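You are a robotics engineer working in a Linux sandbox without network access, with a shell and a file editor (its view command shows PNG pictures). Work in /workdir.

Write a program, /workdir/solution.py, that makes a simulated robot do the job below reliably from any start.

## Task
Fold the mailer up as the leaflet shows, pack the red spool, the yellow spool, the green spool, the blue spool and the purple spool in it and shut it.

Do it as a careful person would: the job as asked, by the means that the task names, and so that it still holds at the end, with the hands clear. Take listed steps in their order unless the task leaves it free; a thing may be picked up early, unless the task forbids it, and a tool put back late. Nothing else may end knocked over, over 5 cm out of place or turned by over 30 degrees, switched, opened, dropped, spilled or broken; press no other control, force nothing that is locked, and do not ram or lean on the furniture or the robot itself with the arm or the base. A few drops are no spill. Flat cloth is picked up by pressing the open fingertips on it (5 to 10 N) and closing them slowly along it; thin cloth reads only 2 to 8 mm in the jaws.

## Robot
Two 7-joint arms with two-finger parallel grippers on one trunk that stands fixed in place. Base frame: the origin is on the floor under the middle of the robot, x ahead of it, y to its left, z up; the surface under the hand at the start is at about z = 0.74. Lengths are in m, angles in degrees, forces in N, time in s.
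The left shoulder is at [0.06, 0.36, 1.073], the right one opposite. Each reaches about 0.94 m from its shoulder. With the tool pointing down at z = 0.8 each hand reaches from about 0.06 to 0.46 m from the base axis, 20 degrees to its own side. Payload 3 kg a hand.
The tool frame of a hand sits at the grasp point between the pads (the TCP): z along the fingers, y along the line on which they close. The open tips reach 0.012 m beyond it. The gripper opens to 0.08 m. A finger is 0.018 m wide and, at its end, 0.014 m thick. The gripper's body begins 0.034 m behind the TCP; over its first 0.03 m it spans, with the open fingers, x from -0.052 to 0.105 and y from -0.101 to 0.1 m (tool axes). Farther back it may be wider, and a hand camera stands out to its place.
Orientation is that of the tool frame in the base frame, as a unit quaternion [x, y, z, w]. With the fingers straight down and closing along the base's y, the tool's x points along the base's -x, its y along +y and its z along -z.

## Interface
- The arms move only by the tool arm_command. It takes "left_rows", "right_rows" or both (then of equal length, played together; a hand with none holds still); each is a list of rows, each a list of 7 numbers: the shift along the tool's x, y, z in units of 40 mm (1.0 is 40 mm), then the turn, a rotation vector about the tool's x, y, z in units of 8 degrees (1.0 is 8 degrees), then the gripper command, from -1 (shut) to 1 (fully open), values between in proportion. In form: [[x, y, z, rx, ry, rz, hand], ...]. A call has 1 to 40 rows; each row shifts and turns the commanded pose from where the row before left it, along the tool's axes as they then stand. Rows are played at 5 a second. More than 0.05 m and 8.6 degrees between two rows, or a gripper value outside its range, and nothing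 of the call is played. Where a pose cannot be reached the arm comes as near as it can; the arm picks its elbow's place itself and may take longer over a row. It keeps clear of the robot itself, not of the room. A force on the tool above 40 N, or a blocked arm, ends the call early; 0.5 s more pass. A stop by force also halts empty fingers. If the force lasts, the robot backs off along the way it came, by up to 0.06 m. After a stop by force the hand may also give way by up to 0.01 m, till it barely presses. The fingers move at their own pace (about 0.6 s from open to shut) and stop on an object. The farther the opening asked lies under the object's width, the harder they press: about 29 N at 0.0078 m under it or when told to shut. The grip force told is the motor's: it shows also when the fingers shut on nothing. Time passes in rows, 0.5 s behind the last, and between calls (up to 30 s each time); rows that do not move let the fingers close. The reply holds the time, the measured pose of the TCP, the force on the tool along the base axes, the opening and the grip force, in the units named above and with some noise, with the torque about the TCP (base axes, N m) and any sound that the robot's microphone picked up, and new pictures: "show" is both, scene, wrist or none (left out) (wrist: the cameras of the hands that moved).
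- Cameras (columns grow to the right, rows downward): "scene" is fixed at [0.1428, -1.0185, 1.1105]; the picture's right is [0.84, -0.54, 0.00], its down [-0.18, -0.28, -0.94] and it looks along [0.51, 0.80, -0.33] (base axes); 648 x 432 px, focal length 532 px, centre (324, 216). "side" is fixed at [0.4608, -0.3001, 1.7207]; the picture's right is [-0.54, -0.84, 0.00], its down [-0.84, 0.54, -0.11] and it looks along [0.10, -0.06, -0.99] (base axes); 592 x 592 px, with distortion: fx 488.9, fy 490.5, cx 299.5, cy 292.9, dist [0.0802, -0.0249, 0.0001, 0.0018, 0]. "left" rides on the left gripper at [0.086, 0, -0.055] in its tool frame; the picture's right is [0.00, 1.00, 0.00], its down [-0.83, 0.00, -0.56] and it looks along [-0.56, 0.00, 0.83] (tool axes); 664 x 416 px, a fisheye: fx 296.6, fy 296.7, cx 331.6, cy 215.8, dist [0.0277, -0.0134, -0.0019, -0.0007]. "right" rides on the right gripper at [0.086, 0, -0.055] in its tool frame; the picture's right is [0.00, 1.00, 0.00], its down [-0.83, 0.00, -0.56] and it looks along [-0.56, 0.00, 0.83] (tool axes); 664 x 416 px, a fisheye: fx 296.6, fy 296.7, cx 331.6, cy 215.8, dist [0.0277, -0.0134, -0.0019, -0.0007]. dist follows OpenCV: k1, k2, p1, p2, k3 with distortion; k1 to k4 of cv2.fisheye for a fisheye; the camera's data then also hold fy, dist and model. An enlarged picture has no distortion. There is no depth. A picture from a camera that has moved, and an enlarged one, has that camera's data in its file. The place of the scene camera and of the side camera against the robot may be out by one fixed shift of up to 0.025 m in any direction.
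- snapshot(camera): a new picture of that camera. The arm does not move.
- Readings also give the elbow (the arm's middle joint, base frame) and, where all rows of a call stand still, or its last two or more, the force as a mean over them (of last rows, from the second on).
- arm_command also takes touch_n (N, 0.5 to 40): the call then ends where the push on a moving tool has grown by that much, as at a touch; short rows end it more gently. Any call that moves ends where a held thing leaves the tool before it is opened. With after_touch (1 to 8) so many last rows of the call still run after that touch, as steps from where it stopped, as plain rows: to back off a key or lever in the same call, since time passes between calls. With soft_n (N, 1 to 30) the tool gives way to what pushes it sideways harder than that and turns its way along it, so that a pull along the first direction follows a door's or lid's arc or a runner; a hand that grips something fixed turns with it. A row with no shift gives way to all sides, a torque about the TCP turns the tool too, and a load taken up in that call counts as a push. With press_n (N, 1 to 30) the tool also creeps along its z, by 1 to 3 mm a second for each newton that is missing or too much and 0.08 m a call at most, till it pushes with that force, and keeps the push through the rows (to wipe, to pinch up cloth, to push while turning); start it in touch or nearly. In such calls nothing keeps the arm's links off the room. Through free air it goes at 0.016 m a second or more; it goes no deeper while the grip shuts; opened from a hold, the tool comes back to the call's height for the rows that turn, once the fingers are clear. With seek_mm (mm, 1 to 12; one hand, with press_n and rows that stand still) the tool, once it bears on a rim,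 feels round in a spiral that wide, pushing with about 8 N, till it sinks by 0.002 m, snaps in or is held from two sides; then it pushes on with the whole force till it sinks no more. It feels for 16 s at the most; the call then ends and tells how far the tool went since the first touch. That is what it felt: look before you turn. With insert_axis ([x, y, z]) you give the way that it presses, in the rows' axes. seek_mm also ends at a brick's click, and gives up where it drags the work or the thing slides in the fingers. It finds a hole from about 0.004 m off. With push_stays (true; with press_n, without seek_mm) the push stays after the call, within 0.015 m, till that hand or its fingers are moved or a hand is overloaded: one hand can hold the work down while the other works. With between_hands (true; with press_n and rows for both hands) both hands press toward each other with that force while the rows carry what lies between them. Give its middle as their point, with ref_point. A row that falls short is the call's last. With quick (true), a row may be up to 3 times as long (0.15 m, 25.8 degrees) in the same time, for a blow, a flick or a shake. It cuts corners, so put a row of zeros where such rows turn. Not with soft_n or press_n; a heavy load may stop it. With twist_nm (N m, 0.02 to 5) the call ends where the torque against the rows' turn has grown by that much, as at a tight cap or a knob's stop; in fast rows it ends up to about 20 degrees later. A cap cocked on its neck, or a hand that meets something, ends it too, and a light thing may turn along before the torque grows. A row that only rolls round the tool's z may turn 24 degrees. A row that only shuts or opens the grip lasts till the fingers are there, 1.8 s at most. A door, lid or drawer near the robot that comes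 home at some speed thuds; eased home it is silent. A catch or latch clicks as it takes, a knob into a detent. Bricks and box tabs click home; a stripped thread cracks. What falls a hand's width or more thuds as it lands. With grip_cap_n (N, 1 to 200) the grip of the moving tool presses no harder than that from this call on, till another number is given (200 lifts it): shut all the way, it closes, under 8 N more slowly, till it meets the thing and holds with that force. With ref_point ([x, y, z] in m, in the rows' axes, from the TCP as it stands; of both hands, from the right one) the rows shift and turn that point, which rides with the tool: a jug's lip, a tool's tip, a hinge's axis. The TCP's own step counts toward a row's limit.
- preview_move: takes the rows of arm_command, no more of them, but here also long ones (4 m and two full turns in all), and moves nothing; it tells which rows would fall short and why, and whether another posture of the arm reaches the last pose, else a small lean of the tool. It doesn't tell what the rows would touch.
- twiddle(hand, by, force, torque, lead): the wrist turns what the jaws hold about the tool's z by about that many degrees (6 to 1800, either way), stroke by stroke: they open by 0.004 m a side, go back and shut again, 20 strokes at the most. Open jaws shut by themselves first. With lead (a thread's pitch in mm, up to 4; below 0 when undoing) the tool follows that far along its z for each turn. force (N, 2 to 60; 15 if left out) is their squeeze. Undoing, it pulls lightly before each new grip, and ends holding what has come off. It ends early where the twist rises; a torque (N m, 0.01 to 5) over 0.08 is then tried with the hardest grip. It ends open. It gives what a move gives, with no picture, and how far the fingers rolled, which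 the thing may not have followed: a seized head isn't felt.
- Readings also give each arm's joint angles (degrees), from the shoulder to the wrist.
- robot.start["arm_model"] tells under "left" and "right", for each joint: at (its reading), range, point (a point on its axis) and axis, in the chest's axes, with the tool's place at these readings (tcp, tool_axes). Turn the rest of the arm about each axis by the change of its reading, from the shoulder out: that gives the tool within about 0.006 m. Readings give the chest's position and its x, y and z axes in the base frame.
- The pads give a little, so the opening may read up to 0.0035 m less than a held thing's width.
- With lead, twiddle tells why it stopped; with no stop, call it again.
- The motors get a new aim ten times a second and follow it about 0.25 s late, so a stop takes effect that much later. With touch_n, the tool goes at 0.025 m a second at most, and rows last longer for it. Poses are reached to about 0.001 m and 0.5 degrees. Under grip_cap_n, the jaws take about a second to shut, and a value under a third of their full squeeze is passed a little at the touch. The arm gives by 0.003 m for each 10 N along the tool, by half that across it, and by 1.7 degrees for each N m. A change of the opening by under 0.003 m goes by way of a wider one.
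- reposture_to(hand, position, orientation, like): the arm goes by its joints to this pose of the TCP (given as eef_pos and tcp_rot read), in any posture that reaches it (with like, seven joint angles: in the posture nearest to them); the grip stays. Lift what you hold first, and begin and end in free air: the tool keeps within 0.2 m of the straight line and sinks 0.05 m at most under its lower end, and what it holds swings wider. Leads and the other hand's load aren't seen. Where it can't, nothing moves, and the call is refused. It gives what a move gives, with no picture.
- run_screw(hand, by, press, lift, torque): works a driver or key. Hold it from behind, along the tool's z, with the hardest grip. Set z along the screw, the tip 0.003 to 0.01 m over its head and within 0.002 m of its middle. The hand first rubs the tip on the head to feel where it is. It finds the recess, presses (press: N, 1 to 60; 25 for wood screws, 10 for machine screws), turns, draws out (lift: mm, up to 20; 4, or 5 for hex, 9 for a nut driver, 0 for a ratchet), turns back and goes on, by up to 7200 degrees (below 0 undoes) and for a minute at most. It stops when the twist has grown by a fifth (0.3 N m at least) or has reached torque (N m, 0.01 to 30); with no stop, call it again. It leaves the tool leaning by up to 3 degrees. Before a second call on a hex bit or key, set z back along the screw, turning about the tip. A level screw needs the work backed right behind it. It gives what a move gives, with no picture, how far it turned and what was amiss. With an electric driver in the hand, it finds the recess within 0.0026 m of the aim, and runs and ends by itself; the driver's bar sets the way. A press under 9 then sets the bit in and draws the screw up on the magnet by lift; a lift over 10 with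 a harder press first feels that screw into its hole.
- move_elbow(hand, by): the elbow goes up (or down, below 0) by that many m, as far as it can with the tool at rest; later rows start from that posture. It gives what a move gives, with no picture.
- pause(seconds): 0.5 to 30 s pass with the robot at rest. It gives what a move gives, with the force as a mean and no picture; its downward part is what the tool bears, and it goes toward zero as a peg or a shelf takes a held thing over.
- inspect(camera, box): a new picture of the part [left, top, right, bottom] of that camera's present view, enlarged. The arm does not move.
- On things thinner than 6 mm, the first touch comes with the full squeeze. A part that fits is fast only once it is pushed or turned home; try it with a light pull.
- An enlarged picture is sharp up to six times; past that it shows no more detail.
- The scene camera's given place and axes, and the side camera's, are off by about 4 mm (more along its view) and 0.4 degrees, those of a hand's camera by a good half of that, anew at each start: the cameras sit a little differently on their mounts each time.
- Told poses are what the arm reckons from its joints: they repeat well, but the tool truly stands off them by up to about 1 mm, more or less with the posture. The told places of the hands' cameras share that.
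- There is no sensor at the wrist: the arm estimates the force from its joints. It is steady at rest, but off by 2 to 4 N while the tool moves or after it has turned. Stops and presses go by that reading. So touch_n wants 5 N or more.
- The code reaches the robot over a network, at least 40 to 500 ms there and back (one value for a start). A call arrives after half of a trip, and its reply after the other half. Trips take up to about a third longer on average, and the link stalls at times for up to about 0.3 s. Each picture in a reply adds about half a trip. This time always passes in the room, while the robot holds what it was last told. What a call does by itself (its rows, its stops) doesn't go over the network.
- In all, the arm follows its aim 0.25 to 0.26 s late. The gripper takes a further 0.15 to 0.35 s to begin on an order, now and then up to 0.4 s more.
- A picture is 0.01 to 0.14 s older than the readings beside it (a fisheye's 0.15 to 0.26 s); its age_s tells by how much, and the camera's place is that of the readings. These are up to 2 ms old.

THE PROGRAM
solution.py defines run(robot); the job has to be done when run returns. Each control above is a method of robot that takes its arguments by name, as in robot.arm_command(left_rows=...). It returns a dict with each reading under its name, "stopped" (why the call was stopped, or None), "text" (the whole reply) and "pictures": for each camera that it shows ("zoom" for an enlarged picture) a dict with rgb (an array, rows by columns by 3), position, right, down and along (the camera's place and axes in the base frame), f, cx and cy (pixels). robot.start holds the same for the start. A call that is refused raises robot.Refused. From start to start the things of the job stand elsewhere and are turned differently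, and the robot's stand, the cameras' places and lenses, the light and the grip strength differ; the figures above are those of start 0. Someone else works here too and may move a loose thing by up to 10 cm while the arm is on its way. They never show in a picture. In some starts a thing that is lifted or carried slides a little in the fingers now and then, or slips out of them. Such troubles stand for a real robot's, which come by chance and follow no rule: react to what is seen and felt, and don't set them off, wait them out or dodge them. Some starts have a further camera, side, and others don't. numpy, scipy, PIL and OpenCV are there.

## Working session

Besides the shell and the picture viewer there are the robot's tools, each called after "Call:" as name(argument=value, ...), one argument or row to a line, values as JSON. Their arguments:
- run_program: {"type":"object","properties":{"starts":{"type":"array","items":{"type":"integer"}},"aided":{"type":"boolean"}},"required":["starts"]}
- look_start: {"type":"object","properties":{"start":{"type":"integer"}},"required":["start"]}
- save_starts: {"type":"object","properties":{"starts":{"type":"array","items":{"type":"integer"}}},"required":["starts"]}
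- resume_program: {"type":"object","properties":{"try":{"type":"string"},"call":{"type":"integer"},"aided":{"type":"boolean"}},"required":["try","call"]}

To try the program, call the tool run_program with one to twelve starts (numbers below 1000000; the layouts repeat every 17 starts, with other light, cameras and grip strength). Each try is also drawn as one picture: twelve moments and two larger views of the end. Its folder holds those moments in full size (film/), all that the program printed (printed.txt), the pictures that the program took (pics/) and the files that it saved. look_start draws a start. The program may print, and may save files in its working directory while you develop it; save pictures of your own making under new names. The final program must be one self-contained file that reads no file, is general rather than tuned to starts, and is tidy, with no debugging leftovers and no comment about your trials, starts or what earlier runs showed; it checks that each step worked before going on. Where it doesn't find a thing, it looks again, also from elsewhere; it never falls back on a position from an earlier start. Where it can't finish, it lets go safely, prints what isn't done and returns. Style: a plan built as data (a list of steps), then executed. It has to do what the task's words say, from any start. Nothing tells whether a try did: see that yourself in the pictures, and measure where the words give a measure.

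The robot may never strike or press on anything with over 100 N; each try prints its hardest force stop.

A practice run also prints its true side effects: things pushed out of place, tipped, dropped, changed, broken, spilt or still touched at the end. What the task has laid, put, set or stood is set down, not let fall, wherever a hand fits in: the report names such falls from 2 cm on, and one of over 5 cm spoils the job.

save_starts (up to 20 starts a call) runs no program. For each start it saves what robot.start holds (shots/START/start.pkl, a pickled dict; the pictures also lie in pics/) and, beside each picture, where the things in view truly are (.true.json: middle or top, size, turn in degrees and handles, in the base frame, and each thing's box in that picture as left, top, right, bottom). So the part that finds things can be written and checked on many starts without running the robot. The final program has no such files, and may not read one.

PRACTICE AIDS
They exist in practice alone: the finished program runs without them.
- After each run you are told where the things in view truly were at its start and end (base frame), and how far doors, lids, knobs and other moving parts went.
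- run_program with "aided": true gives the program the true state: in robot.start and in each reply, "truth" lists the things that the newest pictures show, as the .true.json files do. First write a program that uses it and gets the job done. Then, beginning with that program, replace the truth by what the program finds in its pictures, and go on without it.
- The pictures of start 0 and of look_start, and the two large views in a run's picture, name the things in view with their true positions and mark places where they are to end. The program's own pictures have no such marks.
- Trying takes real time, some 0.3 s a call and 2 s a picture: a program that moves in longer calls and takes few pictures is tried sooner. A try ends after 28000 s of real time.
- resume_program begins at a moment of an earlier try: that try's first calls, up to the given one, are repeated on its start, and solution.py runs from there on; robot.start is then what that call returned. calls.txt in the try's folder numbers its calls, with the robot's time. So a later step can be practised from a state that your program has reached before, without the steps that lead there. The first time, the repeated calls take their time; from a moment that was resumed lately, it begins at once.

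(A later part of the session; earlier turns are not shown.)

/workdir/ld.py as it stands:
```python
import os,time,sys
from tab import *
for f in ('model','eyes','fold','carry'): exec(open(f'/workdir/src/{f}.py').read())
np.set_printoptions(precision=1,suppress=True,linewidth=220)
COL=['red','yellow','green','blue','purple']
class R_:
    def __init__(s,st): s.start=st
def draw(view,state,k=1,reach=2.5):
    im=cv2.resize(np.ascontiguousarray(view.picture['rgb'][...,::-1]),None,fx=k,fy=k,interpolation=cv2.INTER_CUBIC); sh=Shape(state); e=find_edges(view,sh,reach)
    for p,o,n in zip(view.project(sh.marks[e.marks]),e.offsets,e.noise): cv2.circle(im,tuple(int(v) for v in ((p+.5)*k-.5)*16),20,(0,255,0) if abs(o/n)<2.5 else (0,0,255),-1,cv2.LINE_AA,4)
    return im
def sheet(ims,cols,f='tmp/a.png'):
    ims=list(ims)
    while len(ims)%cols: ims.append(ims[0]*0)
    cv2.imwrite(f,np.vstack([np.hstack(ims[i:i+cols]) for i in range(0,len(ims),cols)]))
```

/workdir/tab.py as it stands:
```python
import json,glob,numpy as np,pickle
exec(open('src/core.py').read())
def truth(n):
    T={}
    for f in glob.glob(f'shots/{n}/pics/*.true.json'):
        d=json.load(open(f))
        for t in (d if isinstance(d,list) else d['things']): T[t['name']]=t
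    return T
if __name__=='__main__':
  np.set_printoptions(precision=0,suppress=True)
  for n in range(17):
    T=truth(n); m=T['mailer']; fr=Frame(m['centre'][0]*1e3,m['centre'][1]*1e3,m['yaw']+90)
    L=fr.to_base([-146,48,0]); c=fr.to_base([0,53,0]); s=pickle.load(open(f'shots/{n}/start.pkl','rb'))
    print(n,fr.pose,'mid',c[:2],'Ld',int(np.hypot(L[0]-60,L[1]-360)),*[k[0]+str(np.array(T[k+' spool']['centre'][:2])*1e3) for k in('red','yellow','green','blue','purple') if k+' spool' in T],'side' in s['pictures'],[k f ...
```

```bash
cd /workdir && cat src/model.py src/eyes.py
```

```text
# ---------------------------------------------------------------- the mailer's shape

CARD = 2.8            # its thickness
Panel = namedtuple("Panel", "parent crease out outline")    # in the flat blank, in the mailer's axes


def mirrored(*right_half):
    return [*right_half, *((-x, y) for x, y in reversed(right_half))]


def side_panels(hand):
    s, side = SIDE[hand], hand + " side"
    panels = {
        "side": ("floor", (91.5, 0), (1, 0), [(91.5, -63.2), (136.5, -63.2), (136.5, 63.2), (91.5, 63.2)]),
        "back ear": (side, (0, 63.2), (0, 1), [(94.6, 63.2), (134.7, 63.2), (134.7, 95.5), (125, 115), (94.6, 115)]),
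        "front ear": (side, (0, -63.2), (0, -1),
                      [(94.6, -122.6), (125, -122.6), (134.7, -102.5), (134.7, -63.2), (94.6, -63.2)]),
        "wing": ("lid", (87, 0), (1, 0), [(87, 117.5), (95, 119), (110, 134), (124.3, 158), (124.3, 213), (87, 227)]),
    }
    return {f"{hand} {name}": Panel(parent, *(np.multiply(points, (s, 1)) for points in shape))
            for name, (parent, *shape) in panels.items()}


PANELS = {
    "floor": Panel(None, None, None, mirrored((91.5, -66.5), (91.5, 66.5))),
    "front wall": Panel("floor", (0, -66.5), (0, -1), mirrored((93, -111.6), (93, -66.5))),
    "wall top": Panel("front wall", (0, -111.6), (0, -1), mirrored((88.5, -118.5), (88.5, -111.6))),
    "inner wall": Panel("wall top", (0, -118.5), (0, -1),
                        mirrored((33, -162), (34, -165), (67, -165), (68, -162), (86, -162), (88.5, -118.5))),
    "back wall": Panel("floor", (0, 66.5), (0, 1), mirrored((93, 66.5), (93, 112))),
    "lid": Panel("back wall", (0, 112), (0, 1), mirrored((87, 112), (87, 235))),
    "flap": Panel("lid", (0, 235), (0, 1), mirrored((82.5, 235), (71, 271))),
    **side_panels("left"),
    **side_panels("right"),
}
MIDDLE = np.array([0, 53.0, 0])       # of the flat blank

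SLOTS = [[(s * 32, -58.5), (s * 68.5, -58.5), (s * 68.5, -62.7), (s * 32, -62.7)] for s in (-1, 1)]
CREASES = list(PANELS)[1:]
FINE = 4              # cells to the mm in the blank's map


def blank_map():
    """Which panel lies where in the flat blank (counted from 1), from (-140, -170) on."""
    cells = np.zeros((445 * FINE, 280 * FINE), np.uint8)
    outlines = [*enumerate((panel.outline for panel in PANELS.values()), 1), *((0, slot) for slot in SLOTS)]
    for number, outline in outlines:
        cv2.fillPoly(cells, [np.int32(np.round(np.add(outline, (140, 170)) * FINE))], number)
    return cells


def edge_marks(spacing=6):
    """Points along all edges of the flat panels, on both faces: panel, place, and the edge's direction."""
    marks = []
    for index, outline in [*enumerate(panel.outline for panel in PANELS.values()), *((0, slot) for slot in SLOTS)]:
        for p, q in zip(np.array(outline), np.roll(outline, -1, 0)):
            count = int(apart(p, q) / spacing)
            marks += [(index, *(p + (q - p) * (i + 0.5) / count), z, *unit(q - p), 0)
                      for i in range(count) for z in (0, CARD)]
    marks = np.array(marks)
    return marks[:, 0].astype(int), marks[:, 1:4], marks[:, 4:]


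BLANK_MAP = blank_map()
MARK_PANEL, MARK_PLACE, MARK_ALONG = edge_marks()


class Shape:
    """The mailer in space, for a state: x, y, heading and the angles of its creases."""

    def __init__(self, state):
        frame = Frame(*state[:3])
        placed = {"floor": (frame.axes, frame.origin)}
        for name, angle in zip(CREASES, state[3:]):
            parent, crease, out, _ = PANELS[name]
            (axes, origin), hinge = placed[parent], np.array([*crease, CARD / 2])
            folded = axes @ turn([angle * out[1], -angle * out[0], 0])
            placed[name] = folded, origin + (axes - folded) @ hinge
        self.axes, self.origins = map(np.array, zip(*placed.values()))
        self.marks = np.einsum("nij,nj->ni", self.axes[MARK_PANEL], MARK_PLACE) + self.origins[MARK_PANEL]

    def directions(self):
        return np.einsum("nij,nj->ni", self.axes[MARK_PANEL], MARK_ALONG)

    def depth(self, eye, points):
        """How far it is from the eye to the card, in the direction of each point."""
        rays, nearest = unit(points - eye), np.full(len(points), np.inf)
        for number, (axes, origin) in enumerate(zip(self.axes, self.origins), 1):
            start, ways = (eye - origin) @ axes, rays @ axes
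            for face in (0, CARD):
                far = (face - start[2]) / (ways[:, 2] + 1e-12)
                column = np.clip((start[0] + far * ways[:, 0] + 140) * FINE + 0.5, 0, 280 * FINE - 1).astype(int)
                row = np.clip((start[1] + far * ways[:, 1] + 170) * FINE + 0.5, 0, 445 * FINE - 1).astype(int)
                nearest = np.where((BLANK_MAP[row, column] == number) & (0 < far) & (far < nearest), far, nearest)
        return nearest


# ---------------------------------------------------------------- the table

CELL = 4
GRID = np.stack(np.mgrid[200:1000:CELL, -820:300:CELL, 0:1], -1)[:, :, 0].astype(float)
BLANK = mirrored((88, -165), (135, -122), (137, 115), (125, 213), (71, 271))    # a line round the flat blank


def cell_of(point):
    return tuple(np.clip(np.round((point[:2] - GRID[0, 0, :2]) / CELL), 0, np.subtract(GRID.shape[:2], 1)).astype(int))


def cover(frame, *outlines):
    """The table's cells under these outlines, which are told in the mailer's axes."""
    cells = np.zeros(GRID.shape[:2], np.uint8)
    for outline in outlines:
        corners = (frame.to_base([(x, y, 0) for x, y in outline]) - GRID[0, 0]) / CELL
        cv2.fillPoly(cells, [np.int32(corners[:, 1::-1].round())], 1)
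    return cells > 0


def room_from(cells):
    """For each of the table's cells, how far it is from these."""
    return cv2.distanceTransform(np.uint8(~cells), cv2.DIST_L2, 5) * CELL


def distance_from(point):
    return apart(np.moveaxis(GRID, -1, 0), point)


# ---------------------------------------------------------------- seeing

# Tints, as (log red/green, log green/blue) against that of the table's wood.
TINTS = {"wood": (0, 0), "grey": (-0.17, -0.27), "red": (0.38, -0.25), "yellow": (0.02, 0.26),
         "green": (-0.33, -0.18), "blue": (-0.25, -0.51), "purple": (-0.01, -0.5)}
# The gripper's parts besides its fingers, as boxes in its tool axes: body, plug, camera, wrist.
HAND_BOXES = [((-30, -104, -100), (30, 104, -30)), ((-56, -36, -85), (-28, 36, -42)),
              ((40, -24, -95), (110, 24, -38)), ((-65, -65, -330), (65, 65, -100))]


class View:
    """A hand camera's picture, with the places of that camera and of the two hands."""

    def __init__(self, hand, picture, hands, wood=None):
        self.hand, self.picture, self.hands = hand, picture, hands
        rgb = np.float32(picture["rgb"])
        self.light = cv2.GaussianBlur(rgb.min(2), (0, 0), 0.7)
        tint = -np.diff(np.log(cv2.GaussianBlur(rgb, (0, 0), 1.3) + 4), axis=2)
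        middle = tint[20:280:3, 120:540:3].reshape(-1, 2)
        warm = middle.sum(1) > np.percentile(middle.sum(1), 85) - 0.2
        self.wood = np.median(middle[warm], 0) if wood is None else wood
        self.kind = np.uint8(np.argmin([np.sum((tint - np.float32(self.wood + t)) ** 2, 2) for t in TINTS.values()], 0))
        self.kind[self.light > 165] = list(TINTS).index("grey")    # glare has no tint
        self.mount(np.zeros(6))

    def mount(self, error):
        """Set the camera's place, given its shift and turn on its mount."""
        told = np.c_[self.picture["right"], self.picture["down"], self.picture["along"]]
        self.eye = 1000 * np.array(self.picture["position"]) - TABLE_Z * UP + told @ error[:3]
        self.axes = told @ turn(error[3:])

    def project(self, points):
        lens, seen = self.picture, (points - self.eye) @ self.axes
        off = np.hypot(seen[..., 0], seen[..., 1]) + 1e-9
        angle = np.minimum(np.arctan2(off, seen[..., 2]), 1.5)
        bent = angle * np.polyval([*lens["dist"][::-1], 1], angle ** 2)
        return seen[..., :2] * (bent / off)[..., None] * (lens["f"], lens["fy"]) + (lens["cx"], lens["cy"])

    def frames(self, pixels, margin=6):
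        """Whether these pixels lie in the picture and in the fisheye's circle."""
        lens, height = self.picture, len(self.light)
        inside = np.hypot(pixels[..., 0] - lens["cx"], pixels[..., 1] - lens["cy"]) < lens["cx"] - 8 - margin
        return inside & (pixels[..., 1] > margin) & (pixels[..., 1] < height - margin)

    def shows(self, points, *kinds):
        """Whether the picture has one of these tints at each of the points."""
        pixels = self.project(points)
        framed = self.frames(pixels, 2)
        column, row = np.moveaxis((pixels * framed[..., None] + 0.5).astype(int), -1, 0)
        return framed & np.isin(list(TINTS), kinds)[self.kind[row, column]]

    def hidden(self, points):
        """Whether a hand stands between the camera and each of the points."""
        hidden = np.zeros(len(points), bool)
        for hand, pose in self.hands.items():
            (tcp, axes), gap = tcp_of(pose), pose[6] / 2
            boxes = [((-11, s * (gap - 2), back), (11, s * (gap + thick), front))
                     for s in (-1, 1) for thick, back, front in ((17, -8, 14), (27, -36, -8))]
            start, ways = (self.eye - tcp) @ axes, (points - self.eye) @ axes + 1e-9
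            for box in boxes + HAND_BOXES[:1 if hand == self.hand else None]:
                crossings = (np.array(box)[:, None] - start) / ways
                hidden |= np.maximum(crossings.min(0).max(1), 0) < np.minimum(crossings.max(0).min(1), 1)
        return hidden


Edges = namedtuple("Edges", "marks across pixels offsets noise")


def find_edges(view, shape, reach):
    """Seek the card's outline within reach mm of where the shape has it.

    Gives the marks on that outline, and for each the way across it in the picture, where it was found,
    how many pixels off that is (infinite for none), and how many pixels off it may well be.
    """
    marks = np.flatnonzero(view.frames(view.project(shape.marks)))
    points = shape.marks[marks]
    far = np.linalg.norm(points - view.eye, axis=1)
    pixel = far / view.picture["f"]
    out = unit(np.cross(points - view.eye, shape.directions()[marks]))
    depths = np.array([shape.depth(view.eye, points + s * 0.4 * out) for s in (-1, 1)])
    out[depths[0] > depths[1]] *= -1
    keep = np.flatnonzero((abs(depths.min(0) - far) < 8) & np.isinf(depths.max(0)))
    keep = keep[np.isinf(shape.depth(view.eye, (points + 3.5 * pixel[:, None] * out)[keep])) & ~view.hidden(points[keep])]
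    marks, points, out, pixel = marks[keep], points[keep], out[keep], pixel[keep]
    pixels = view.project(points)
    across = unit(view.project(points + out) - pixels)
    if not len(marks):
        return Edges(marks, across, pixels, pixel, pixel)

    limit = np.clip(reach / pixel, 2.5, 24)[:, None]
    steps = np.arange(-27, 27.1, 0.5)
    lines = np.float32(pixels[:, None] + steps[:, None] * across[:, None])
    light = cv2.remap(view.light, lines, None, cv2.INTER_LINEAR, borderMode=cv2.BORDER_REPLICATE)
    drop = np.roll(light, 2, 1) - np.roll(light, -2, 1)
    contrast = np.log((np.roll(light, 5, 1) + 8) / (np.roll(light, -5, 1) + 8))
    before, after = np.roll(drop, 1, 1), np.roll(drop, -1, 1)
    peaks = (drop >= before) & (drop > after) & (abs(steps) <= limit) & (contrast > 0.25)
    best = np.arange(len(marks)), np.argmax(peaks * drop / (1 + (steps / limit) ** 2), 1)
    offsets = steps[best[1]] + 0.25 * (after - before)[best] / np.maximum(2 * drop - before - after, 1e-6)[best]
    offsets = np.where(peaks[best], offsets, 0)
    return Edges(marks, across, pixels + offsets[:, None] * across, np.where(peaks[best], offsets, np.inf),
                 np.hypot(0.5, 0.4 / pixel))


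def fit(views, state, mounts, doubt, mount_doubt=0.0):
    """Fit the mailer's state, and the cameras' mounts, to the outlines in these views.

    doubt tells how far off each number of the state may be. Also gives the share of the outline that was found.
    """
    prior = np.r_[state, mounts["left"], mounts["right"]]
    doubt = np.r_[doubt, np.tile(np.multiply(mount_doubt, (2, 2, 3, 0.3, 0.3, 0.3)), 2)]
    guess, nudges = prior.copy(), np.diag(doubt)[doubt > 0]

    def unpack(numbers):
        errors = dict(zip(HANDS, numbers[-12:].reshape(2, 6)))
        for view in views:
            view.mount(errors[view.hand])
        return numbers[:-12], errors

    def misses(numbers):
        marks = Shape(unpack(numbers)[0]).marks
        return np.concatenate([np.sum((e.pixels - view.project(marks[e.marks])) * e.across, 1) / e.noise
                               for view, e in zip(views, edges)])

    for reach in (10, 7, 4, 2.5, 2):
        shape = Shape(unpack(guess)[0])
        edges = [find_edges(view, shape, reach) for view in views]
        found, miss = np.concatenate([np.isfinite(e.offsets) for e in edges]), misses(guess)
        slopes = np.array([(miss - misses(guess + 0.01 * nudge)) / 0.01 for nudge in nudges]).T
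        gone, step = (guess - prior)[doubt > 0] / doubt[doubt > 0], np.zeros(len(nudges))
        for tolerance in (reach * 1.5, reach, reach / 2, reach / 2):
            weighted = slopes.T * found / (1 + ((miss - slopes @ step) / tolerance) ** 2) / 6
            step = np.linalg.solve(weighted @ slopes + np.eye(len(step)), weighted @ miss - gone)
        guess += step @ nudges
    agreement = np.sum(found & (abs(misses(guess)) < 2.5)) / max(len(found), 30)
    return *unpack(guess), agreement


def search(views, state, span):
    """The poses within span of the state's at which the mailer best covers card, with bare wood round it."""
    frame, shape = Frame(*state[:3]), Shape(state)
    inside = frame.from_base(shape.marks[::14])
    cells = np.stack(np.mgrid[-200:200:12, -220:320:12, 0:1], -1).reshape(-1, 3)
    gap = np.linalg.norm(cells[:, None] - frame.from_base(shape.marks[::4]), axis=2).min(1)
    around = cells[(gap > 6) & (gap < 30)][::2]
    outside = [around[np.isinf(shape.depth(view.eye, frame.to_base(around)))] for view in views]

    def merit(poses):
        def placed(points):
            c, s = cos(poses[:, 2:] - 90), sin(poses[:, 2:] - 90)
            x, y, z = points.T
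            return np.stack([poses[:, :1] + c * x - s * y, poses[:, 1:2] + s * x + c * y, 0 * c + z], -1)

        return sum(view.shows(placed(inside), "grey").sum(1) - view.shows(placed(ring), "grey").sum(1)
                   for view, ring in zip(views, outside))

    def lattice(middle, half, step):
        axes = [m + s * np.arange(-(h // s), h // s + 1) for m, h, s in zip(middle, half, step)]
        return np.stack(np.meshgrid(*axes), -1).reshape(-1, 3)

    coarse = np.array([30, 30, 15])
    poses = lattice(state[:3], span, coarse)
    merits, best = merit(poses).astype(float), []
    for _ in range(4):
        pose = poses[np.argmax(merits)]
        merits[(np.hypot(*(poses - pose)[:, :2].T) < 70) & (abs(wrap(poses[:, 2] - pose[2])) < 40)] = -np.inf
        for part in (2, 4, 8):
            near = lattice(pose, 2 * coarse / part, coarse / part)
            pose = near[np.argmax(merit(near))]
        best.append(pose)
    return best


def find_spools(views, colours):
    """Where the spools of these colours stand, of those that are seen."""
    radius = np.hypot(*np.mgrid[-10:11, -10:11]) * CELL
    disc, ring = radius < 17, (radius > 28) & (radius < 38)
    pattern = np.float32(disc / disc.sum() - 1.5 * ring / ring.sum())
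    patch = np.stack(np.mgrid[-34:35, -34:35, 0:1], -1).reshape(-1, 3)
    middles, places = GRID + 11 * UP, {}
    for colour in colours:
        sightings = []
        for view in views:
            likeness = cv2.filter2D(np.float32(view.shows(middles, colour)), -1, pattern)
            if likeness.max() > 0.55:
                points = middles.reshape(-1, 3)[np.argmax(likeness)] + patch
                middle = points[view.shows(points, colour)].mean(0)
                sightings.append((likeness.max() - apart(middle, view.eye) / view.eye[2] / 4, *middle[:2]))
        if sightings:
            places[colour] = np.array(max(sightings)[1:])
    return places


def find_clutter(views, known):
    """The table's cells that aren't seen to be bare, leaving out the known ones and small stains."""
    bare = known | np.all([np.any([view.shows(GRID + z * UP, "wood") for view in views], 0) for z in (0, 28)], 0)
    block = cv2.getStructuringElement(cv2.MORPH_ELLIPSE, (11, 11))
    return cv2.morphologyEx(cv2.medianBlur(np.uint8(~bare), 5), cv2.MORPH_OPEN, block) > 0
```

```bash
cd /workdir; cat ed.py tr lg calls lk.py v1.py t5.py t2.py; ls; ls runs | tail -30
```

```text
def sub(f,a,b):
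    f='/workdir/src/'+f+'.py'; s=open(f).read(); assert s.count(a)==1,(f,s.count(a),a); open(f,'w').write(s.replace(a,b))
def between(f,a,z,b):
    """replace from a up to (not including) z"""
    f='/workdir/src/'+f+'.py'; s=open(f).read(); assert s.count(a)==1,(f,s.count(a),a); i=s.index(a); j=s.index(z,i+1) if z else len(s); open(f,'w').write(s[:i]+b+s[j:])
#!/bin/bash
# troubles of a run: ./tr 041 [lines before]
for d in /workdir/runs/${1}*; do echo "== $(basename $d)"; sed 's/  */ /g; s/\[ /[/g; s/\. / /g; s/\.\]/]/g; s/(the readings are.*\[(/[(/; s/out of reach, approached as far as the arm can//' $d/log.txt | grep -v '^ STOP' | grep -B${2:-1} -E 'TROUBLE|Traceback' | grep -v '^--' | cut -c1-230 | head -${3:-12}; done
#!/bin/bash
cat $(ls -d /workdir/runs/${1}* | tail -1)/log.txt | sed 's/  */ /g; s/\[ /[/g; s/\. / /g; s/\.\]/]/g'
#!/bin/sh
d=$(ls -d /workdir/runs/${1:-}* | tail -1); echo $d; tail -n ${2:-40} $d/calls.txt | tr '\n' ';' | sed 's/ s arm_command//g'; echo
exec(open("ld.py").read())
exec(open('src/plan.py').read())
AB={k:''.join(w[0] for w in k.split()) for k in CREASES}
def recs(run):
    f=open(sorted(glob.glob(f'runs/{run}*'))[-1]+'/looks.pkl','rb'); out=[]
    while True:
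        try: out.append(pickle.load(f))
        except EOFError: return out
def V(r):
    p=dict(r['picture']); p['rgb']=cv2.imdecode(p['rgb'],1); v=View(r['hand'],p,r['hands'],r['wood']); v.mount(r['mount']); return v
PAL=np.uint8([(40,70,110),(200,200,200),(0,0,255),(0,255,255),(0,200,0),(255,0,0),(255,0,200)])
def bgr(v): return np.ascontiguousarray(v.picture['rgb'][...,::-1])
def sh(st): return ' '.join(f"{AB[k]}{v:.0f}" for k,v in zip(CREASES,st[3:]) if abs(v)>1.5)
# replay looks offline
exec(open("lk.py").read())
def groups(run):
    G={}
    for r in recs(run):
        if r['look']: G.setdefault(r['look'][0],[]).append(r)
    return G
exec(open("lk.py").read())
ims=[]
for run in ('046_start31','041_start19','046_start20','046_start26'):
    R=recs(run)[:4]; vs=[V(r) for r in R]; job=Job.__new__(Job); job.frame=Frame(*R[0]['truth'][:3]); job.spools=find_spools(vs,PLACES)
    job.cluttered=find_clutter(vs,(room_from(cover(job.frame, BLANK)) < 6) | job.spool_cells(radius=30)); s=choose_spot(job); print(s.pose)
    im=np.full((*GRID.shape[:2],3),220,'u1'); im[job.cluttered]=(0,0,200); im[cover(job.frame,BLANK)]=(150,220,150); im[job.spool_cells()]=(0,150,255); c=cover(s,WORK_ROOM); im[c]=im[c]*.7
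    ims.append(np.ascontiguousarray(im[::-1,::-1]))
sheet(ims,4)
exec(open("ld.py").read())
exec(open('src/plan.py').read())
ims=[]
class FA:
    def __init__(s): s.aim={h:aim((0,0,0)) for h in HANDS}
    def travel(s,*a): pass
    def feel_table(s,a): return {h:0 for h in a}
    def twist(s): return 0
    def move(s,p):
        for h in p:
            cv2.polylines(im,[np.int32([cell_of(a)[::-1] for a in p[h]])],False,(0,0,0) if h=='left' else (255,0,0),2)
        out.append({70:'S',0:'F',76:'E'}[p[h][0][6]]*len(p)+f"{len(p[h])}")
def pick(job,hand,colour,yaw): out.append(f"{hand[0]}:{colour}@{grip_yaw(job,hand,colour,yaw)}")
def put(job,hand,colour,way,goal): cv2.arrowedLine(im,cell_of(job.spools[colour])[::-1],cell_of(goal)[::-1],(200,0,200),2)
for n in range(17):
    s=pickle.load(open(f'shots/{n}/start.pkl','rb')); T=truth(n); m=T['mailer']; job=Job(R_(s)); job.frame=Frame(m['centre'][0]*1e3,m['centre'][1]*1e3,m['yaw']+90)
    V=[View(h,s['pictures'][h],dict(job.arms.aim)) for h in HANDS]; job.spools=find_spools(V,COL); job.cluttered=find_clutter(V,(room_from(cover(job.frame, BLANK)) < 6) | job.spool_cells(radius=30))
    im=np.full((*GRID.shape[:2],3),220,'u1'); im[job.cluttered]=(0,0,200); im[cover(job.frame,BLANK)]=(150,220,150); im[job.spool_cells()]=(0,150,255)
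    job.arms=FA(); job.look=lambda *a:None; job.look_at_spools=lambda h:None; out=[]; t=time.time()
    try: bring_blank(job)
    except Trouble as e: out.append(str(e))
    c=cover(job.spot,BLANK); im[c]=im[c]*.7
    print(n,job.spot.pose,*out,round(time.time()-t,1)); ims.append(np.ascontiguousarray(im[::-1,::-1])); cv2.putText(ims[-1],str(n),(5,20),0,.6,(0,0,0),2)
sheet(ims,6)
calls
dry.py
ed.py
kin.py
ld.py
lg
lk.py
mk
mont.py
old
ortho_all.py
pics
pr
runs
shots
solution.py
src
start0
t1.py
t2.py
t3.py
t4.py
t5.py
tab.py
tmp
tr
v1.py
x1.py
x2.py
032_start9
033_start9
034_start9
035_start9
036_start9
037_start9
038_start9
039_start9
040_start17
040_start20
040_start31
041_start17
041_start19
041_start20
041_start21
041_start26
041_start31
042_start26
043_start26
044_start20
044_start26
044_start31
045_start26
046_start20
046_start26
046_start31
047_start20
047_start26
047_start31
048_start26
```

```bash
cd /workdir && ls runs/047_start26 runs/047_start26/film; cat x2.py | head -60; cat ld.py; cat kin.py; ./lg 047_start26 | tail -90 | cut -c1-200
```

```text
runs/047_start26:
calls.txt
film
film.png
jobs.pkl
log.txt
looks.pkl
pics
printed.txt
solution.py

runs/047_start26/film:
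00_0s.png
01_21s.png
02_38s.png
03_66s.png
04_93s.png
05_115s.png
06_146s.png
07_172s.png
08_217s.png
09_271s.png
10_330s.png
11_399s.png
def scan(A,h,aims):
    tr=[A.aim[h]]+list(aims); r=A.robot.preview_move(**{h+'_rows':A.rows(tr)}); t=r['text']
    m=re.search(r'row (\d+)',t)
    return (int(m[1])-1 if m else None),t
def run(robot):
    global VERBOSE,log; VERBOSE=False; L=log; log=lambda *a:None
    A=Arms(robot); first=True
    for fr in (Frame(483,-300,7),Frame(500,-200,8)):
      L('spot',fr.pose)
      for x,y,lean in ((76,33,0),(75,100,12)):
        A.travel({'right':ASIDE['right']},60); A.note(robot.move_elbow(hand='right',by=.1))
        at=lambda z,l:fr.aim((x,y,z),90,(l,0),contact=(9,0))
        A.travel({'right':at(30,12),'left':fr.aim((-80,-150,65),-90)},65)
        for by in (0,-.035,-.04):
            if by: A.note(robot.move_elbow(hand='right',by=by))
            A.travel({'right':at(8,lean)},0); out=[]
            for yy,z in ((-225,20),(-182,0),(-160,45),(-125,80),(-85,76),(-52,7)):
                xs=np.arange(-80,61,5); i,t=scan(A,'left',[fr.aim((v,yy,z),-90,opening=50) for v in xs])
                if first and i is not None: L(t[:400]); first=False
                out.append('ok' if i is None else f"{xs[i]}{'A' if 'other arm' in t[:200] else 'B' if 'body' in t[:200] else '?'}")
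            L(x,y,round(A.twist()),*out)
import os,time,sys
from tab import *
for f in ('model','eyes','fold','carry'): exec(open(f'/workdir/src/{f}.py').read())
np.set_printoptions(precision=1,suppress=True,linewidth=220)
COL=['red','yellow','green','blue','purple']
class R_:
    def __init__(s,st): s.start=st
def draw(view,state,k=1,reach=2.5):
    im=cv2.resize(np.ascontiguousarray(view.picture['rgb'][...,::-1]),None,fx=k,fy=k,interpolation=cv2.INTER_CUBIC); sh=Shape(state); e=find_edges(view,sh,reach)
    for p,o,n in zip(view.project(sh.marks[e.marks]),e.offsets,e.noise): cv2.circle(im,tuple(int(v) for v in ((p+.5)*k-.5)*16),20,(0,255,0) if abs(o/n)<2.5 else (0,0,255),-1,cv2.LINE_AA,4)
    return im
def sheet(ims,cols,f='tmp/a.png'):
    ims=list(ims)
    while len(ims)%cols: ims.append(ims[0]*0)
    cv2.imwrite(f,np.vstack([np.hstack(ims[i:i+cols]) for i in range(0,len(ims),cols)]))
import pickle,numpy as np
from scipy.optimize import least_squares
exec(open('/workdir/src/core.py').read())
np.set_printoptions(precision=0,suppress=True,linewidth=200)
_s=pickle.load(open('/workdir/shots/9/start.pkl','rb')); M=_s['arm_model']; CH=np.array([0,0,1073.1-740])
def fk(h,q,pts=False):
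    m=M[h]; R=np.eye(3); t=np.zeros(3); P=[]
    for a,q0,p,ax in zip(q,m['at'],m['point'],m['axis']):
        p=np.array(p)*1e3; r=turn(np.array(ax)*(a-q0)); P.append(R@p+t+CH); t=t+R@(p-r@p); R=R@r
    out=R@(np.array(m['tcp'])*1e3)+t+CH,R@np.array(m['tool_axes']).T
    return (*out,P) if pts else out
HOME={'right':[10,25,0,130,0,25,10],'left':[50,45,0,100,0,33,50]}
def ik(h,p,R,q0=None,w=.02):
    lo,hi=np.array(M[h]['range']).T; q0=np.clip(HOME[h] if q0 is None else q0,lo+1,hi-1)
    def f(q):
        pp,RR=fk(h,q); return np.r_[pp-p,5*Rotation.from_matrix(R.T@RR).as_rotvec(degrees=True),w*(q-q0),2*((q-(lo+hi)/2)/(hi-lo)*2)**8]
    r=least_squares(f,q0,bounds=(lo,hi)); return r.x,np.linalg.norm(r.fun[:6]),min((r.x-lo).min(),(hi-r.x).min())
if __name__=='__main__':
    print(fk('right',[49.8,31.1,-34.5,125.8,-146.3,-32.5,79.9],True))
    fr=Frame(475,-200,0)
    for h,pt,yaw,lean in (('right',(15,-185,0),90,(0,0)),('right',(0,-230,20),90,(0,0)),('right',(0,-60,5),90,(0,0)),('right',(145,0,0),90,(0,0)),('right',(120,-110,14),90,(15,-17)),('right',(120,110,14),90,(15,17)),('right',(60,60,14),90,(0,17)),('right',(45,290,0),90,(0,0)),('left',(-145,0,0),-90,(0,0)),('left',(-62,185,0),-90,(-12,0)),('left',(-30,-70,48),0,(0,-20)),('left',(-60,60,14),-90,(0,17))):
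        q,e,m=ik(h,*tcp_of(fr.aim(pt,yaw,lean))); print(h,pt,yaw,lean,q,round(e,1),round(m))
TROUBLE Couldn't lift the front wall: the front wall lies flat [('lift_front', 659), ('require', 1066)]
 .100 193s 504,-200,8 fw3 rs80 rfe60 t0 | [-20 -191 144] F[0 -4 -1] o0 j-6 | [68 33 3] F[-1 -3 20] o0 j-69
 .101 195s 503,-201,8 fw3 rs80 rfe60 t0 | [-20 -190 145] F[1 -3 -2] o0 j-6 | [67 33 75] F[-2 -1 -1] o0 j-58
 .102 198s 503,-201,8 fw3 ls79 lfe59 rs80 rfe60 t0 | [-20 -190 145] F[1 -3 -1] o0 j-6 | [427 26 214] F[-2 -0 -0] o70 j-36
 .103 202s 503,-201,8 ls79 lfe59 rs80 t0 | [-394 74 213] F[0 -3 -1] o70 j0 | [427 26 214] F[-3 0 -1] o70 j-36
 .104 205s 503,-201,8 fw3 ls79 lfe59 rs80 rfe60 t0 | [-167 -30 290] F[0 -1 1] o80 j-1 | [238 -108 290] F[-2 -0 0] o80 j-33
 look108 l r 0.97 err [0.6 0.5 -0.2] 504,-201,8 fw3 ls83 lfe60 rs83 rbe94 rfe60
 .109 209s 503,-201,8 fw3 ls79 lfe59 rs80 rfe60 t0 | [-149 0 65] F[1 -4 0] o0 j-7 | [65 32 32] F[-2 -1 1] o0 j-45
 .110 210s 503,-201,8 fw3 ls79 lfe59 rs80 rfe60 t0 | [-149 1 65] F[1 -4 -0] o0 j-7 | [65 32 32] F[-3 -1 -0] o0 j-57
 .111 213s 503,-201,8 fw3 lfe59 rs80 rfe60 t0 | [-20 -185 65] F[-2 -3 -1] o0 j-8 | [67 33 8] F[-2 -1 0] o0 j-65
 .112 215s 504,-200,8 fw3 lfe59 rs80 rfe60 t0 | [-19 -186 65] F[-1 -3 -1] o0 j-8 | [68 32 3] F[-1 -7 23] o0 j-67
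 look113 l 0.89 err [0.6 0.4 -0.1] 505,-200,8 fw3 ls79 lfe59 rs79 rfe60
 .114 217s 504,-200,8 fw3 lfe59 rs80 rfe60 t0 | [-20 -181 5] F[-1 -3 -0] o0 j-10 | [68 32 3] F[-1 -7 23] o0 j-67
 .115 218s 504,-200,8 fw3 lfe59 rs80 rfe60 t0 | [-20 -183 -2] F[-0 -2 1] o0 j-10 | [68 32 3] F[-1 -7 23] o0 j-67
 .116 226s 505,-199,7 fw5 wt15 lfe59 rs79 rfe60 t0 | [-16 -190 64] F[-1 -3 -1] o0 j-10 | [68 34 3] F[-1 -3 21] o0 j-67
 look117 l 0.94 err [0 -0.5 0.3] 505,-200,7 fw5 wt19 ls77 lfe59 rs78 rfe60
## roll the inner wall over 117 226
 .118 229s 505,-200,7 ls77 lfe59 rs79 t0 | [-152 -1 66] F[-0 -4 -1] o0 j-6 | [65 100 31] F[-2 0 0] o0 j-52
 .119 230s 505,-200,7 ls77 lfe59 rs79 t0 | [-152 -1 65] F[-1 -4 -1] o0 j-6 | [65 100 31] F[-1 -1 -0] o0 j-59
 .120 233s 505,-200,7 fw5 wt15 rs79 t0 | [-6 -224 65] F[0 -3 1] o50 j-10 | [66 100 9] F[-2 -1 0] o0 j-60
 .121 235s 505,-199,7 fw5 wt15 rs79 t0 | [-5 -224 65] F[1 -4 1] o50 j-10 | [66 101 4] F[-2 -7 18] o0 j-61
 look122 l 0.97 err [-0.8 0.3 0.4] 504,-199,7 fw5 wt19 ls79 lfe59 rs84 rfe60
 .123 242s 506,-200,7 fw68 wt72 iw8 bw4 lfe87 rfe85 t4 | [-7 -86 75] F[0 -6 0] o50 j-8 | [66 101 4] F[-1 -4 17] o0 j-61
 look125 l r 0.73 err [-0.8 1.2 0.5] 505,-199,7 fw74 wt45 iw12 ls77 rs79
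 STOP stopped in row 16 (left hand): the force on the tool passed its limit at 43 N (the readings are from after the stop); the commande
 .126 246s 510,-200,7 wt74 iw19 lfe94 rs86 rfe94 t0 | [-4 -57 50] F[-1 -3 3] o34 j-9 | [66 98 5] F[-1 -2 4] o0 j-61
 .127 249s 509,-200,8 wt98 iw55 t0 | [-8 -54 9] F[-1 -1 5] o32 j-9 | [68 98 4] F[2 1 20] o0 j-60
 .128 251s 507,-200,8 wt72 iw108 t0 | [-7 -63 7] F[1 3 3] o9 j-9 | [67 99 4] F[-1 -4 22] o0 j-60
 .129 253s 507,-200,8 wt75 iw104 t0 | [-8 -65 64] F[0 -2 1] o30 j-8 | [67 99 4] F[-1 -3 21] o0 j-60
## seat the tabs 129 253
 .130 255s 507,-200,8 wt76 iw103 t0 | [-2 -64 64] F[-1 -4 -0] o0 j-8 | [67 99 4] F[-1 -3 21] o0 j-60
 look131 l 0.44 err [-1.3 1.1 -0.1] 506,-199,8 bw4 lfe87
 TEXT heard: click, click
 .132 257s 507,-200,8 wt84 iw95 t0 | [0 -61 48] F[-9 -7 20] o0 j-9 | [67 99 4] F[-1 -2 20] o0 j-60
 .133 258s 507,-200,8 wt85 iw94 t0 | [0 -62 65] F[-0 -4 -1] o0 j-9 | [67 99 4] F[-1 -3 21] o0 j-60
## raise the back wall and the lid 133 258
 .134 260s 506,-200,8 wt85 iw94 t0 | [-39 -62 70] F[-0 -3 -0] o34 j-9 | [119 245 45] F[-3 -2 1] o0 j-36
 look135 l 0.87 err [0.6 0.4 -0 ] 507,-200,8 wt76 iw103 rs93
 .136 262s 506,-200,8 wt85 iw94 t0 | [-41 -64 8] F[-0 -3 -0] o34 j-10 | [119 244 45] F[-3 -2 1] o0 j-36
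 .137 266s 503,-200,8 wt86 iw95 t16 | [-39 -61 7] F[2 -4 -1] o9 j-24 | [119 247 45] F[-2 -2 1] o0 j-36
 .138 268s 503,-197,10 wt86 iw95 bw50 rw-3 t16 | [-40 -61 6] F[-2 -7 -1] o9 j-24 | [76 244 48] F[0 2 1] o0 j-37
 .139 271s 509,-197,11 wt86 iw95 bw34 l12 t2 | [-40 -64 5] F[-8 -6 21] o10 j-10 | [78 221 89] F[-1 -0 -1] o0 j-37
 .140 275s 503,-203,7 wt86 iw95 bw92 l22 t2 | [-40 -63 3] F[-4 -10 15] o9 j-12 | [65 27 168] F[5 11 11] o0 j-39
 .141 278s 503,-202,7 wt86 iw95 bw92 l22 t2 | [-39 -63 3] F[-5 -12 18] o9 j-12 | [65 27 167] F[5 10 9] o0 j-39
 .142 282s 505,-201,8 wt86 iw95 bw92 t0 | [-39 -63 3] F[-3 -8 16] o9 j-10 | [176 207 122] F[-3 -1 1] o0 j-34
 .143 285s 505,-199,8 wt85 iw94 bw92 t0 | [-39 -62 71] F[-1 -3 -0] o34 j-8 | [178 207 122] F[-3 -1 1] o0 j-34
 .144 288s 505,-199,8 bw43 l8 t0 | [-169 71 215] F[0 -2 0] o60 j0 | [170 71 215] F[-1 -1 -0] o60 j-39
 look146 l r 0.81 err [0.1 -0.1 0.1] 505,-199,8 wt85 iw94 bw44 l7 lbe94 rbe94
## fold the wings and the flap in 146 288
 .147 293s 505,-199,8 bw43 l8 t0 | [-113 150 95] F[-3 -3 -1] o3 j58 | [113 150 95] F[-3 -1 0] o2 j-14
 .148 298s 504,-199,8 bw43 l8 rw111 t0 | [-112 151 95] F[-4 -1 -0] o3 j58 | [78 132 110] F[-2 -0 2] o2 j-52
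 .149 301s 504,-199,8 bw43 l8 rw111 t0 | [-113 151 95] F[-3 -1 1] o3 j58 | [78 132 110] F[-2 0 3] o2 j-52
 .150 310s 504,-198,8 bw42 l9 rw118 t0 | [-113 151 95] F[-5 -2 2] o3 j58 | [79 143 101] F[-1 -2 2] o34 j-13
 .151 312s 504,-199,8 bw42 l8 rw161 t0 | [-113 151 95] F[-5 -1 0] o3 j58 | [72 148 97] F[-2 -2 1] o9 j-13
 STOP stopped in row 3 (right hand): the held thing left the tool; the commanded pose is now the measured one
 .152 313s 504,-200,8 bw42 l8 lw5 rw162 t1 | [-114 149 96] F[-2 -0 1] o3 j60 | [72 148 97] F[-4 -1 0] o9 j-13
 .153 318s 505,-200,8 bw43 l8 lw112 rw163 t0 | [-79 132 110] F[-2 2 1] o3 j16 | [71 148 97] F[-1 -1 1] o8 j-13
 .154 321s 504,-199,8 bw43 l8 lw112 rw163 t0 | [-78 132 110] F[-3 1 -1] o2 j16 | [72 148 97] F[-1 -0 0] o8 j-13
 .155 330s 505,-198,6 bw42 l8 lw116 rw165 t0 | [-82 140 101] F[-7 -2 2] o34 j60 | [68 150 97] F[-1 -1 0] o8 j-13
 STOP stopped in row 6 (left hand): the held thing left the tool; the commanded pose is now the measured one
 .156 332s 504,-200,7 bw43 l8 lw152 rw166 t0 | [-75 147 97] F[-5 -3 2] o13 j59 | [68 150 98] F[-3 -0 -0] o8 j-13
 .157 333s 505,-201,7 bw43 l8 lw158 rw166 t0 | [-76 147 96] F[-4 -2 2] o10 j59 | [67 149 98] F[-2 0 0] o8 j-13
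 STOP stopped in row 5 (left hand): the held thing left the tool; the commanded pose is now the measured one
 .158 335s 505,-207,10 bw41 l8 lw158 rw122 t1 | [-73 151 98] F[-3 -2 1] o10 j59 | [69 142 101] F[-4 -2 1] o35 j-13
 TEXT right hand out of reach, approached as far as the arm can: row 33 (row 33: the arm is stretched; short by 0.005 m and 8.0 degrees)
 .159 342s 509,-210,11 bw43 l8 lw156 rw100 t0 | [-75 149 97] F[-3 -1 2] o10 j59 | [50 208 176] F[-1 1 2] o44 j3
TROUBLE Couldn't fold the wings and the flap in: a pose is out of reach [('fold_wings_and_flap', 792), ('go', 184), ('move', 161), ('play', 173), ('move', 161), ('play', 179)]
 TEXT right hand out of reach, approached as far as the arm can: row 4 (row 4: the arm is stretched; short by 0.01 m and 0.0 degrees)
 .160 344s 509,-210,11 bw43 l8 lw156 rw100 t0 | [-75 149 97] F[-3 -1 1] o10 j59 | [52 208 177] F[-1 1 2] o9 j3
 .161 347s 508,-217,7 bw42 l8 lw90 rw100 t0 | [-158 172 132] F[-2 -4 1] o40 j57 | [30 213 177] F[-1 1 1] o9 j3
 .162 352s 508,-217,7 bw42 l8 lw90 rw100 t0 | [-158 173 132] F[-2 -3 0] o40 j57 | [410 33 213] F[-2 1 0] o70 j-42
 .163 356s 508,-217,7 bw42 lw90 rw100 t0 | [-412 62 216] F[1 -3 -0] o70 j1 | [410 33 212] F[-2 0 -0] o70 j-42
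 .164 358s 508,-217,7 wt85 iw94 bw42 lw90 t0 | [-182 -37 289] F[0 -1 0] o80 j-2 | [222 -106 289] F[-2 -0 1] o80 j-34
 look168 l r 0.24 err [-2.6 24.8 0.7] 505,-192,8 fw81 wt85 iw94 bw45 l19 rs86
 .169 365s 508,-217,7 bw42 l8 lw90 rw100 t0 | [-113 153 92] F[-5 -4 1] o0 j43 | [112 151 92] F[-2 -1 0] o0 j-10
TROUBLE Couldn't fold the wings and the flap in: a wing isn't in the jaws [('fold_wings_and_flap', 782), ('require', 1066)]
 .170 368s 508,-217,7 bw42 l8 lw90 rw100 t0 | [-178 182 127] F[-2 -2 1] o0 j42 | [112 151 91] F[-2 -1 0] o0 j-10
 .171 371s 508,-217,7 bw43 l8 lw90 rw100 t0 | [-178 182 127] F[-3 -2 -1] o0 j42 | [176 181 126] F[-4 -1 2] o0 j-9
 .172 374s 508,-217,7 bw42 l8 lw90 rw100 t0 | [-178 183 128] F[-3 -2 0] o0 j43 | [409 32 214] F[-2 -0 -1] o70 j-35
 .173 377s 508,-217,7 bw42 lw90 rw100 t0 | [-412 63 214] F[0 -3 -1] o70 j1 | [409 33 214] F[-0 0 -1] o70 j-35
 .174 380s 508,-217,7 wt85 iw94 bw42 lw90 t0 | [-183 -35 291] F[-1 -0 0] o80 j-3 | [221 -106 290] F[-2 1 0] o80 j-33
 look178 l r 0.76 err [0.6 -0.3 0.3] 509,-217,7 fw86 wt84 iw94 bw43 l7 lw90 rbe95 rw105
 .179 387s 508,-217,7 bw42 l8 lw90 rw100 t0 | [-114 152 93] F[-3 -0 1] o0 j21 | [113 152 93] F[-3 -1 1] o0 j-9
TROUBLE Couldn't fold the wings and the flap in: a wing isn't in the jaws [('fold_wings_and_flap', 782), ('require', 1066)]
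TROUBLE Not done: fold the wings and the flap in; pack the red spool; pack the yellow spool; pack the green spool; pack the blue spool; pack the purple spool; shut the 
## take the hands away 179 387
 .180 390s 508,-217,7 bw42 l8 lw90 rw100 t0 | [-179 181 128] F[-2 -2 1] o0 j21 | [113 152 93] F[-3 -1 1] o0 j-9
 .181 393s 508,-217,7 bw43 l8 lw90 rw100 t0 | [-179 182 128] F[-2 -2 0] o0 j21 | [179 182 127] F[-4 -2 1] o0 j-8
 .182 396s 508,-217,7 bw42 l8 lw90 rw100 t0 | [-180 182 128] F[-3 -2 1] o0 j21 | [409 32 214] F[-2 1 -1] o70 j-32
 .183 399s 508,-217,7 bw42 lw90 rw100 t0 | [-413 61 215] F[-1 -2 0] o70 j4 | [410 32 214] F[-2 -0 0] o70 j-32
```

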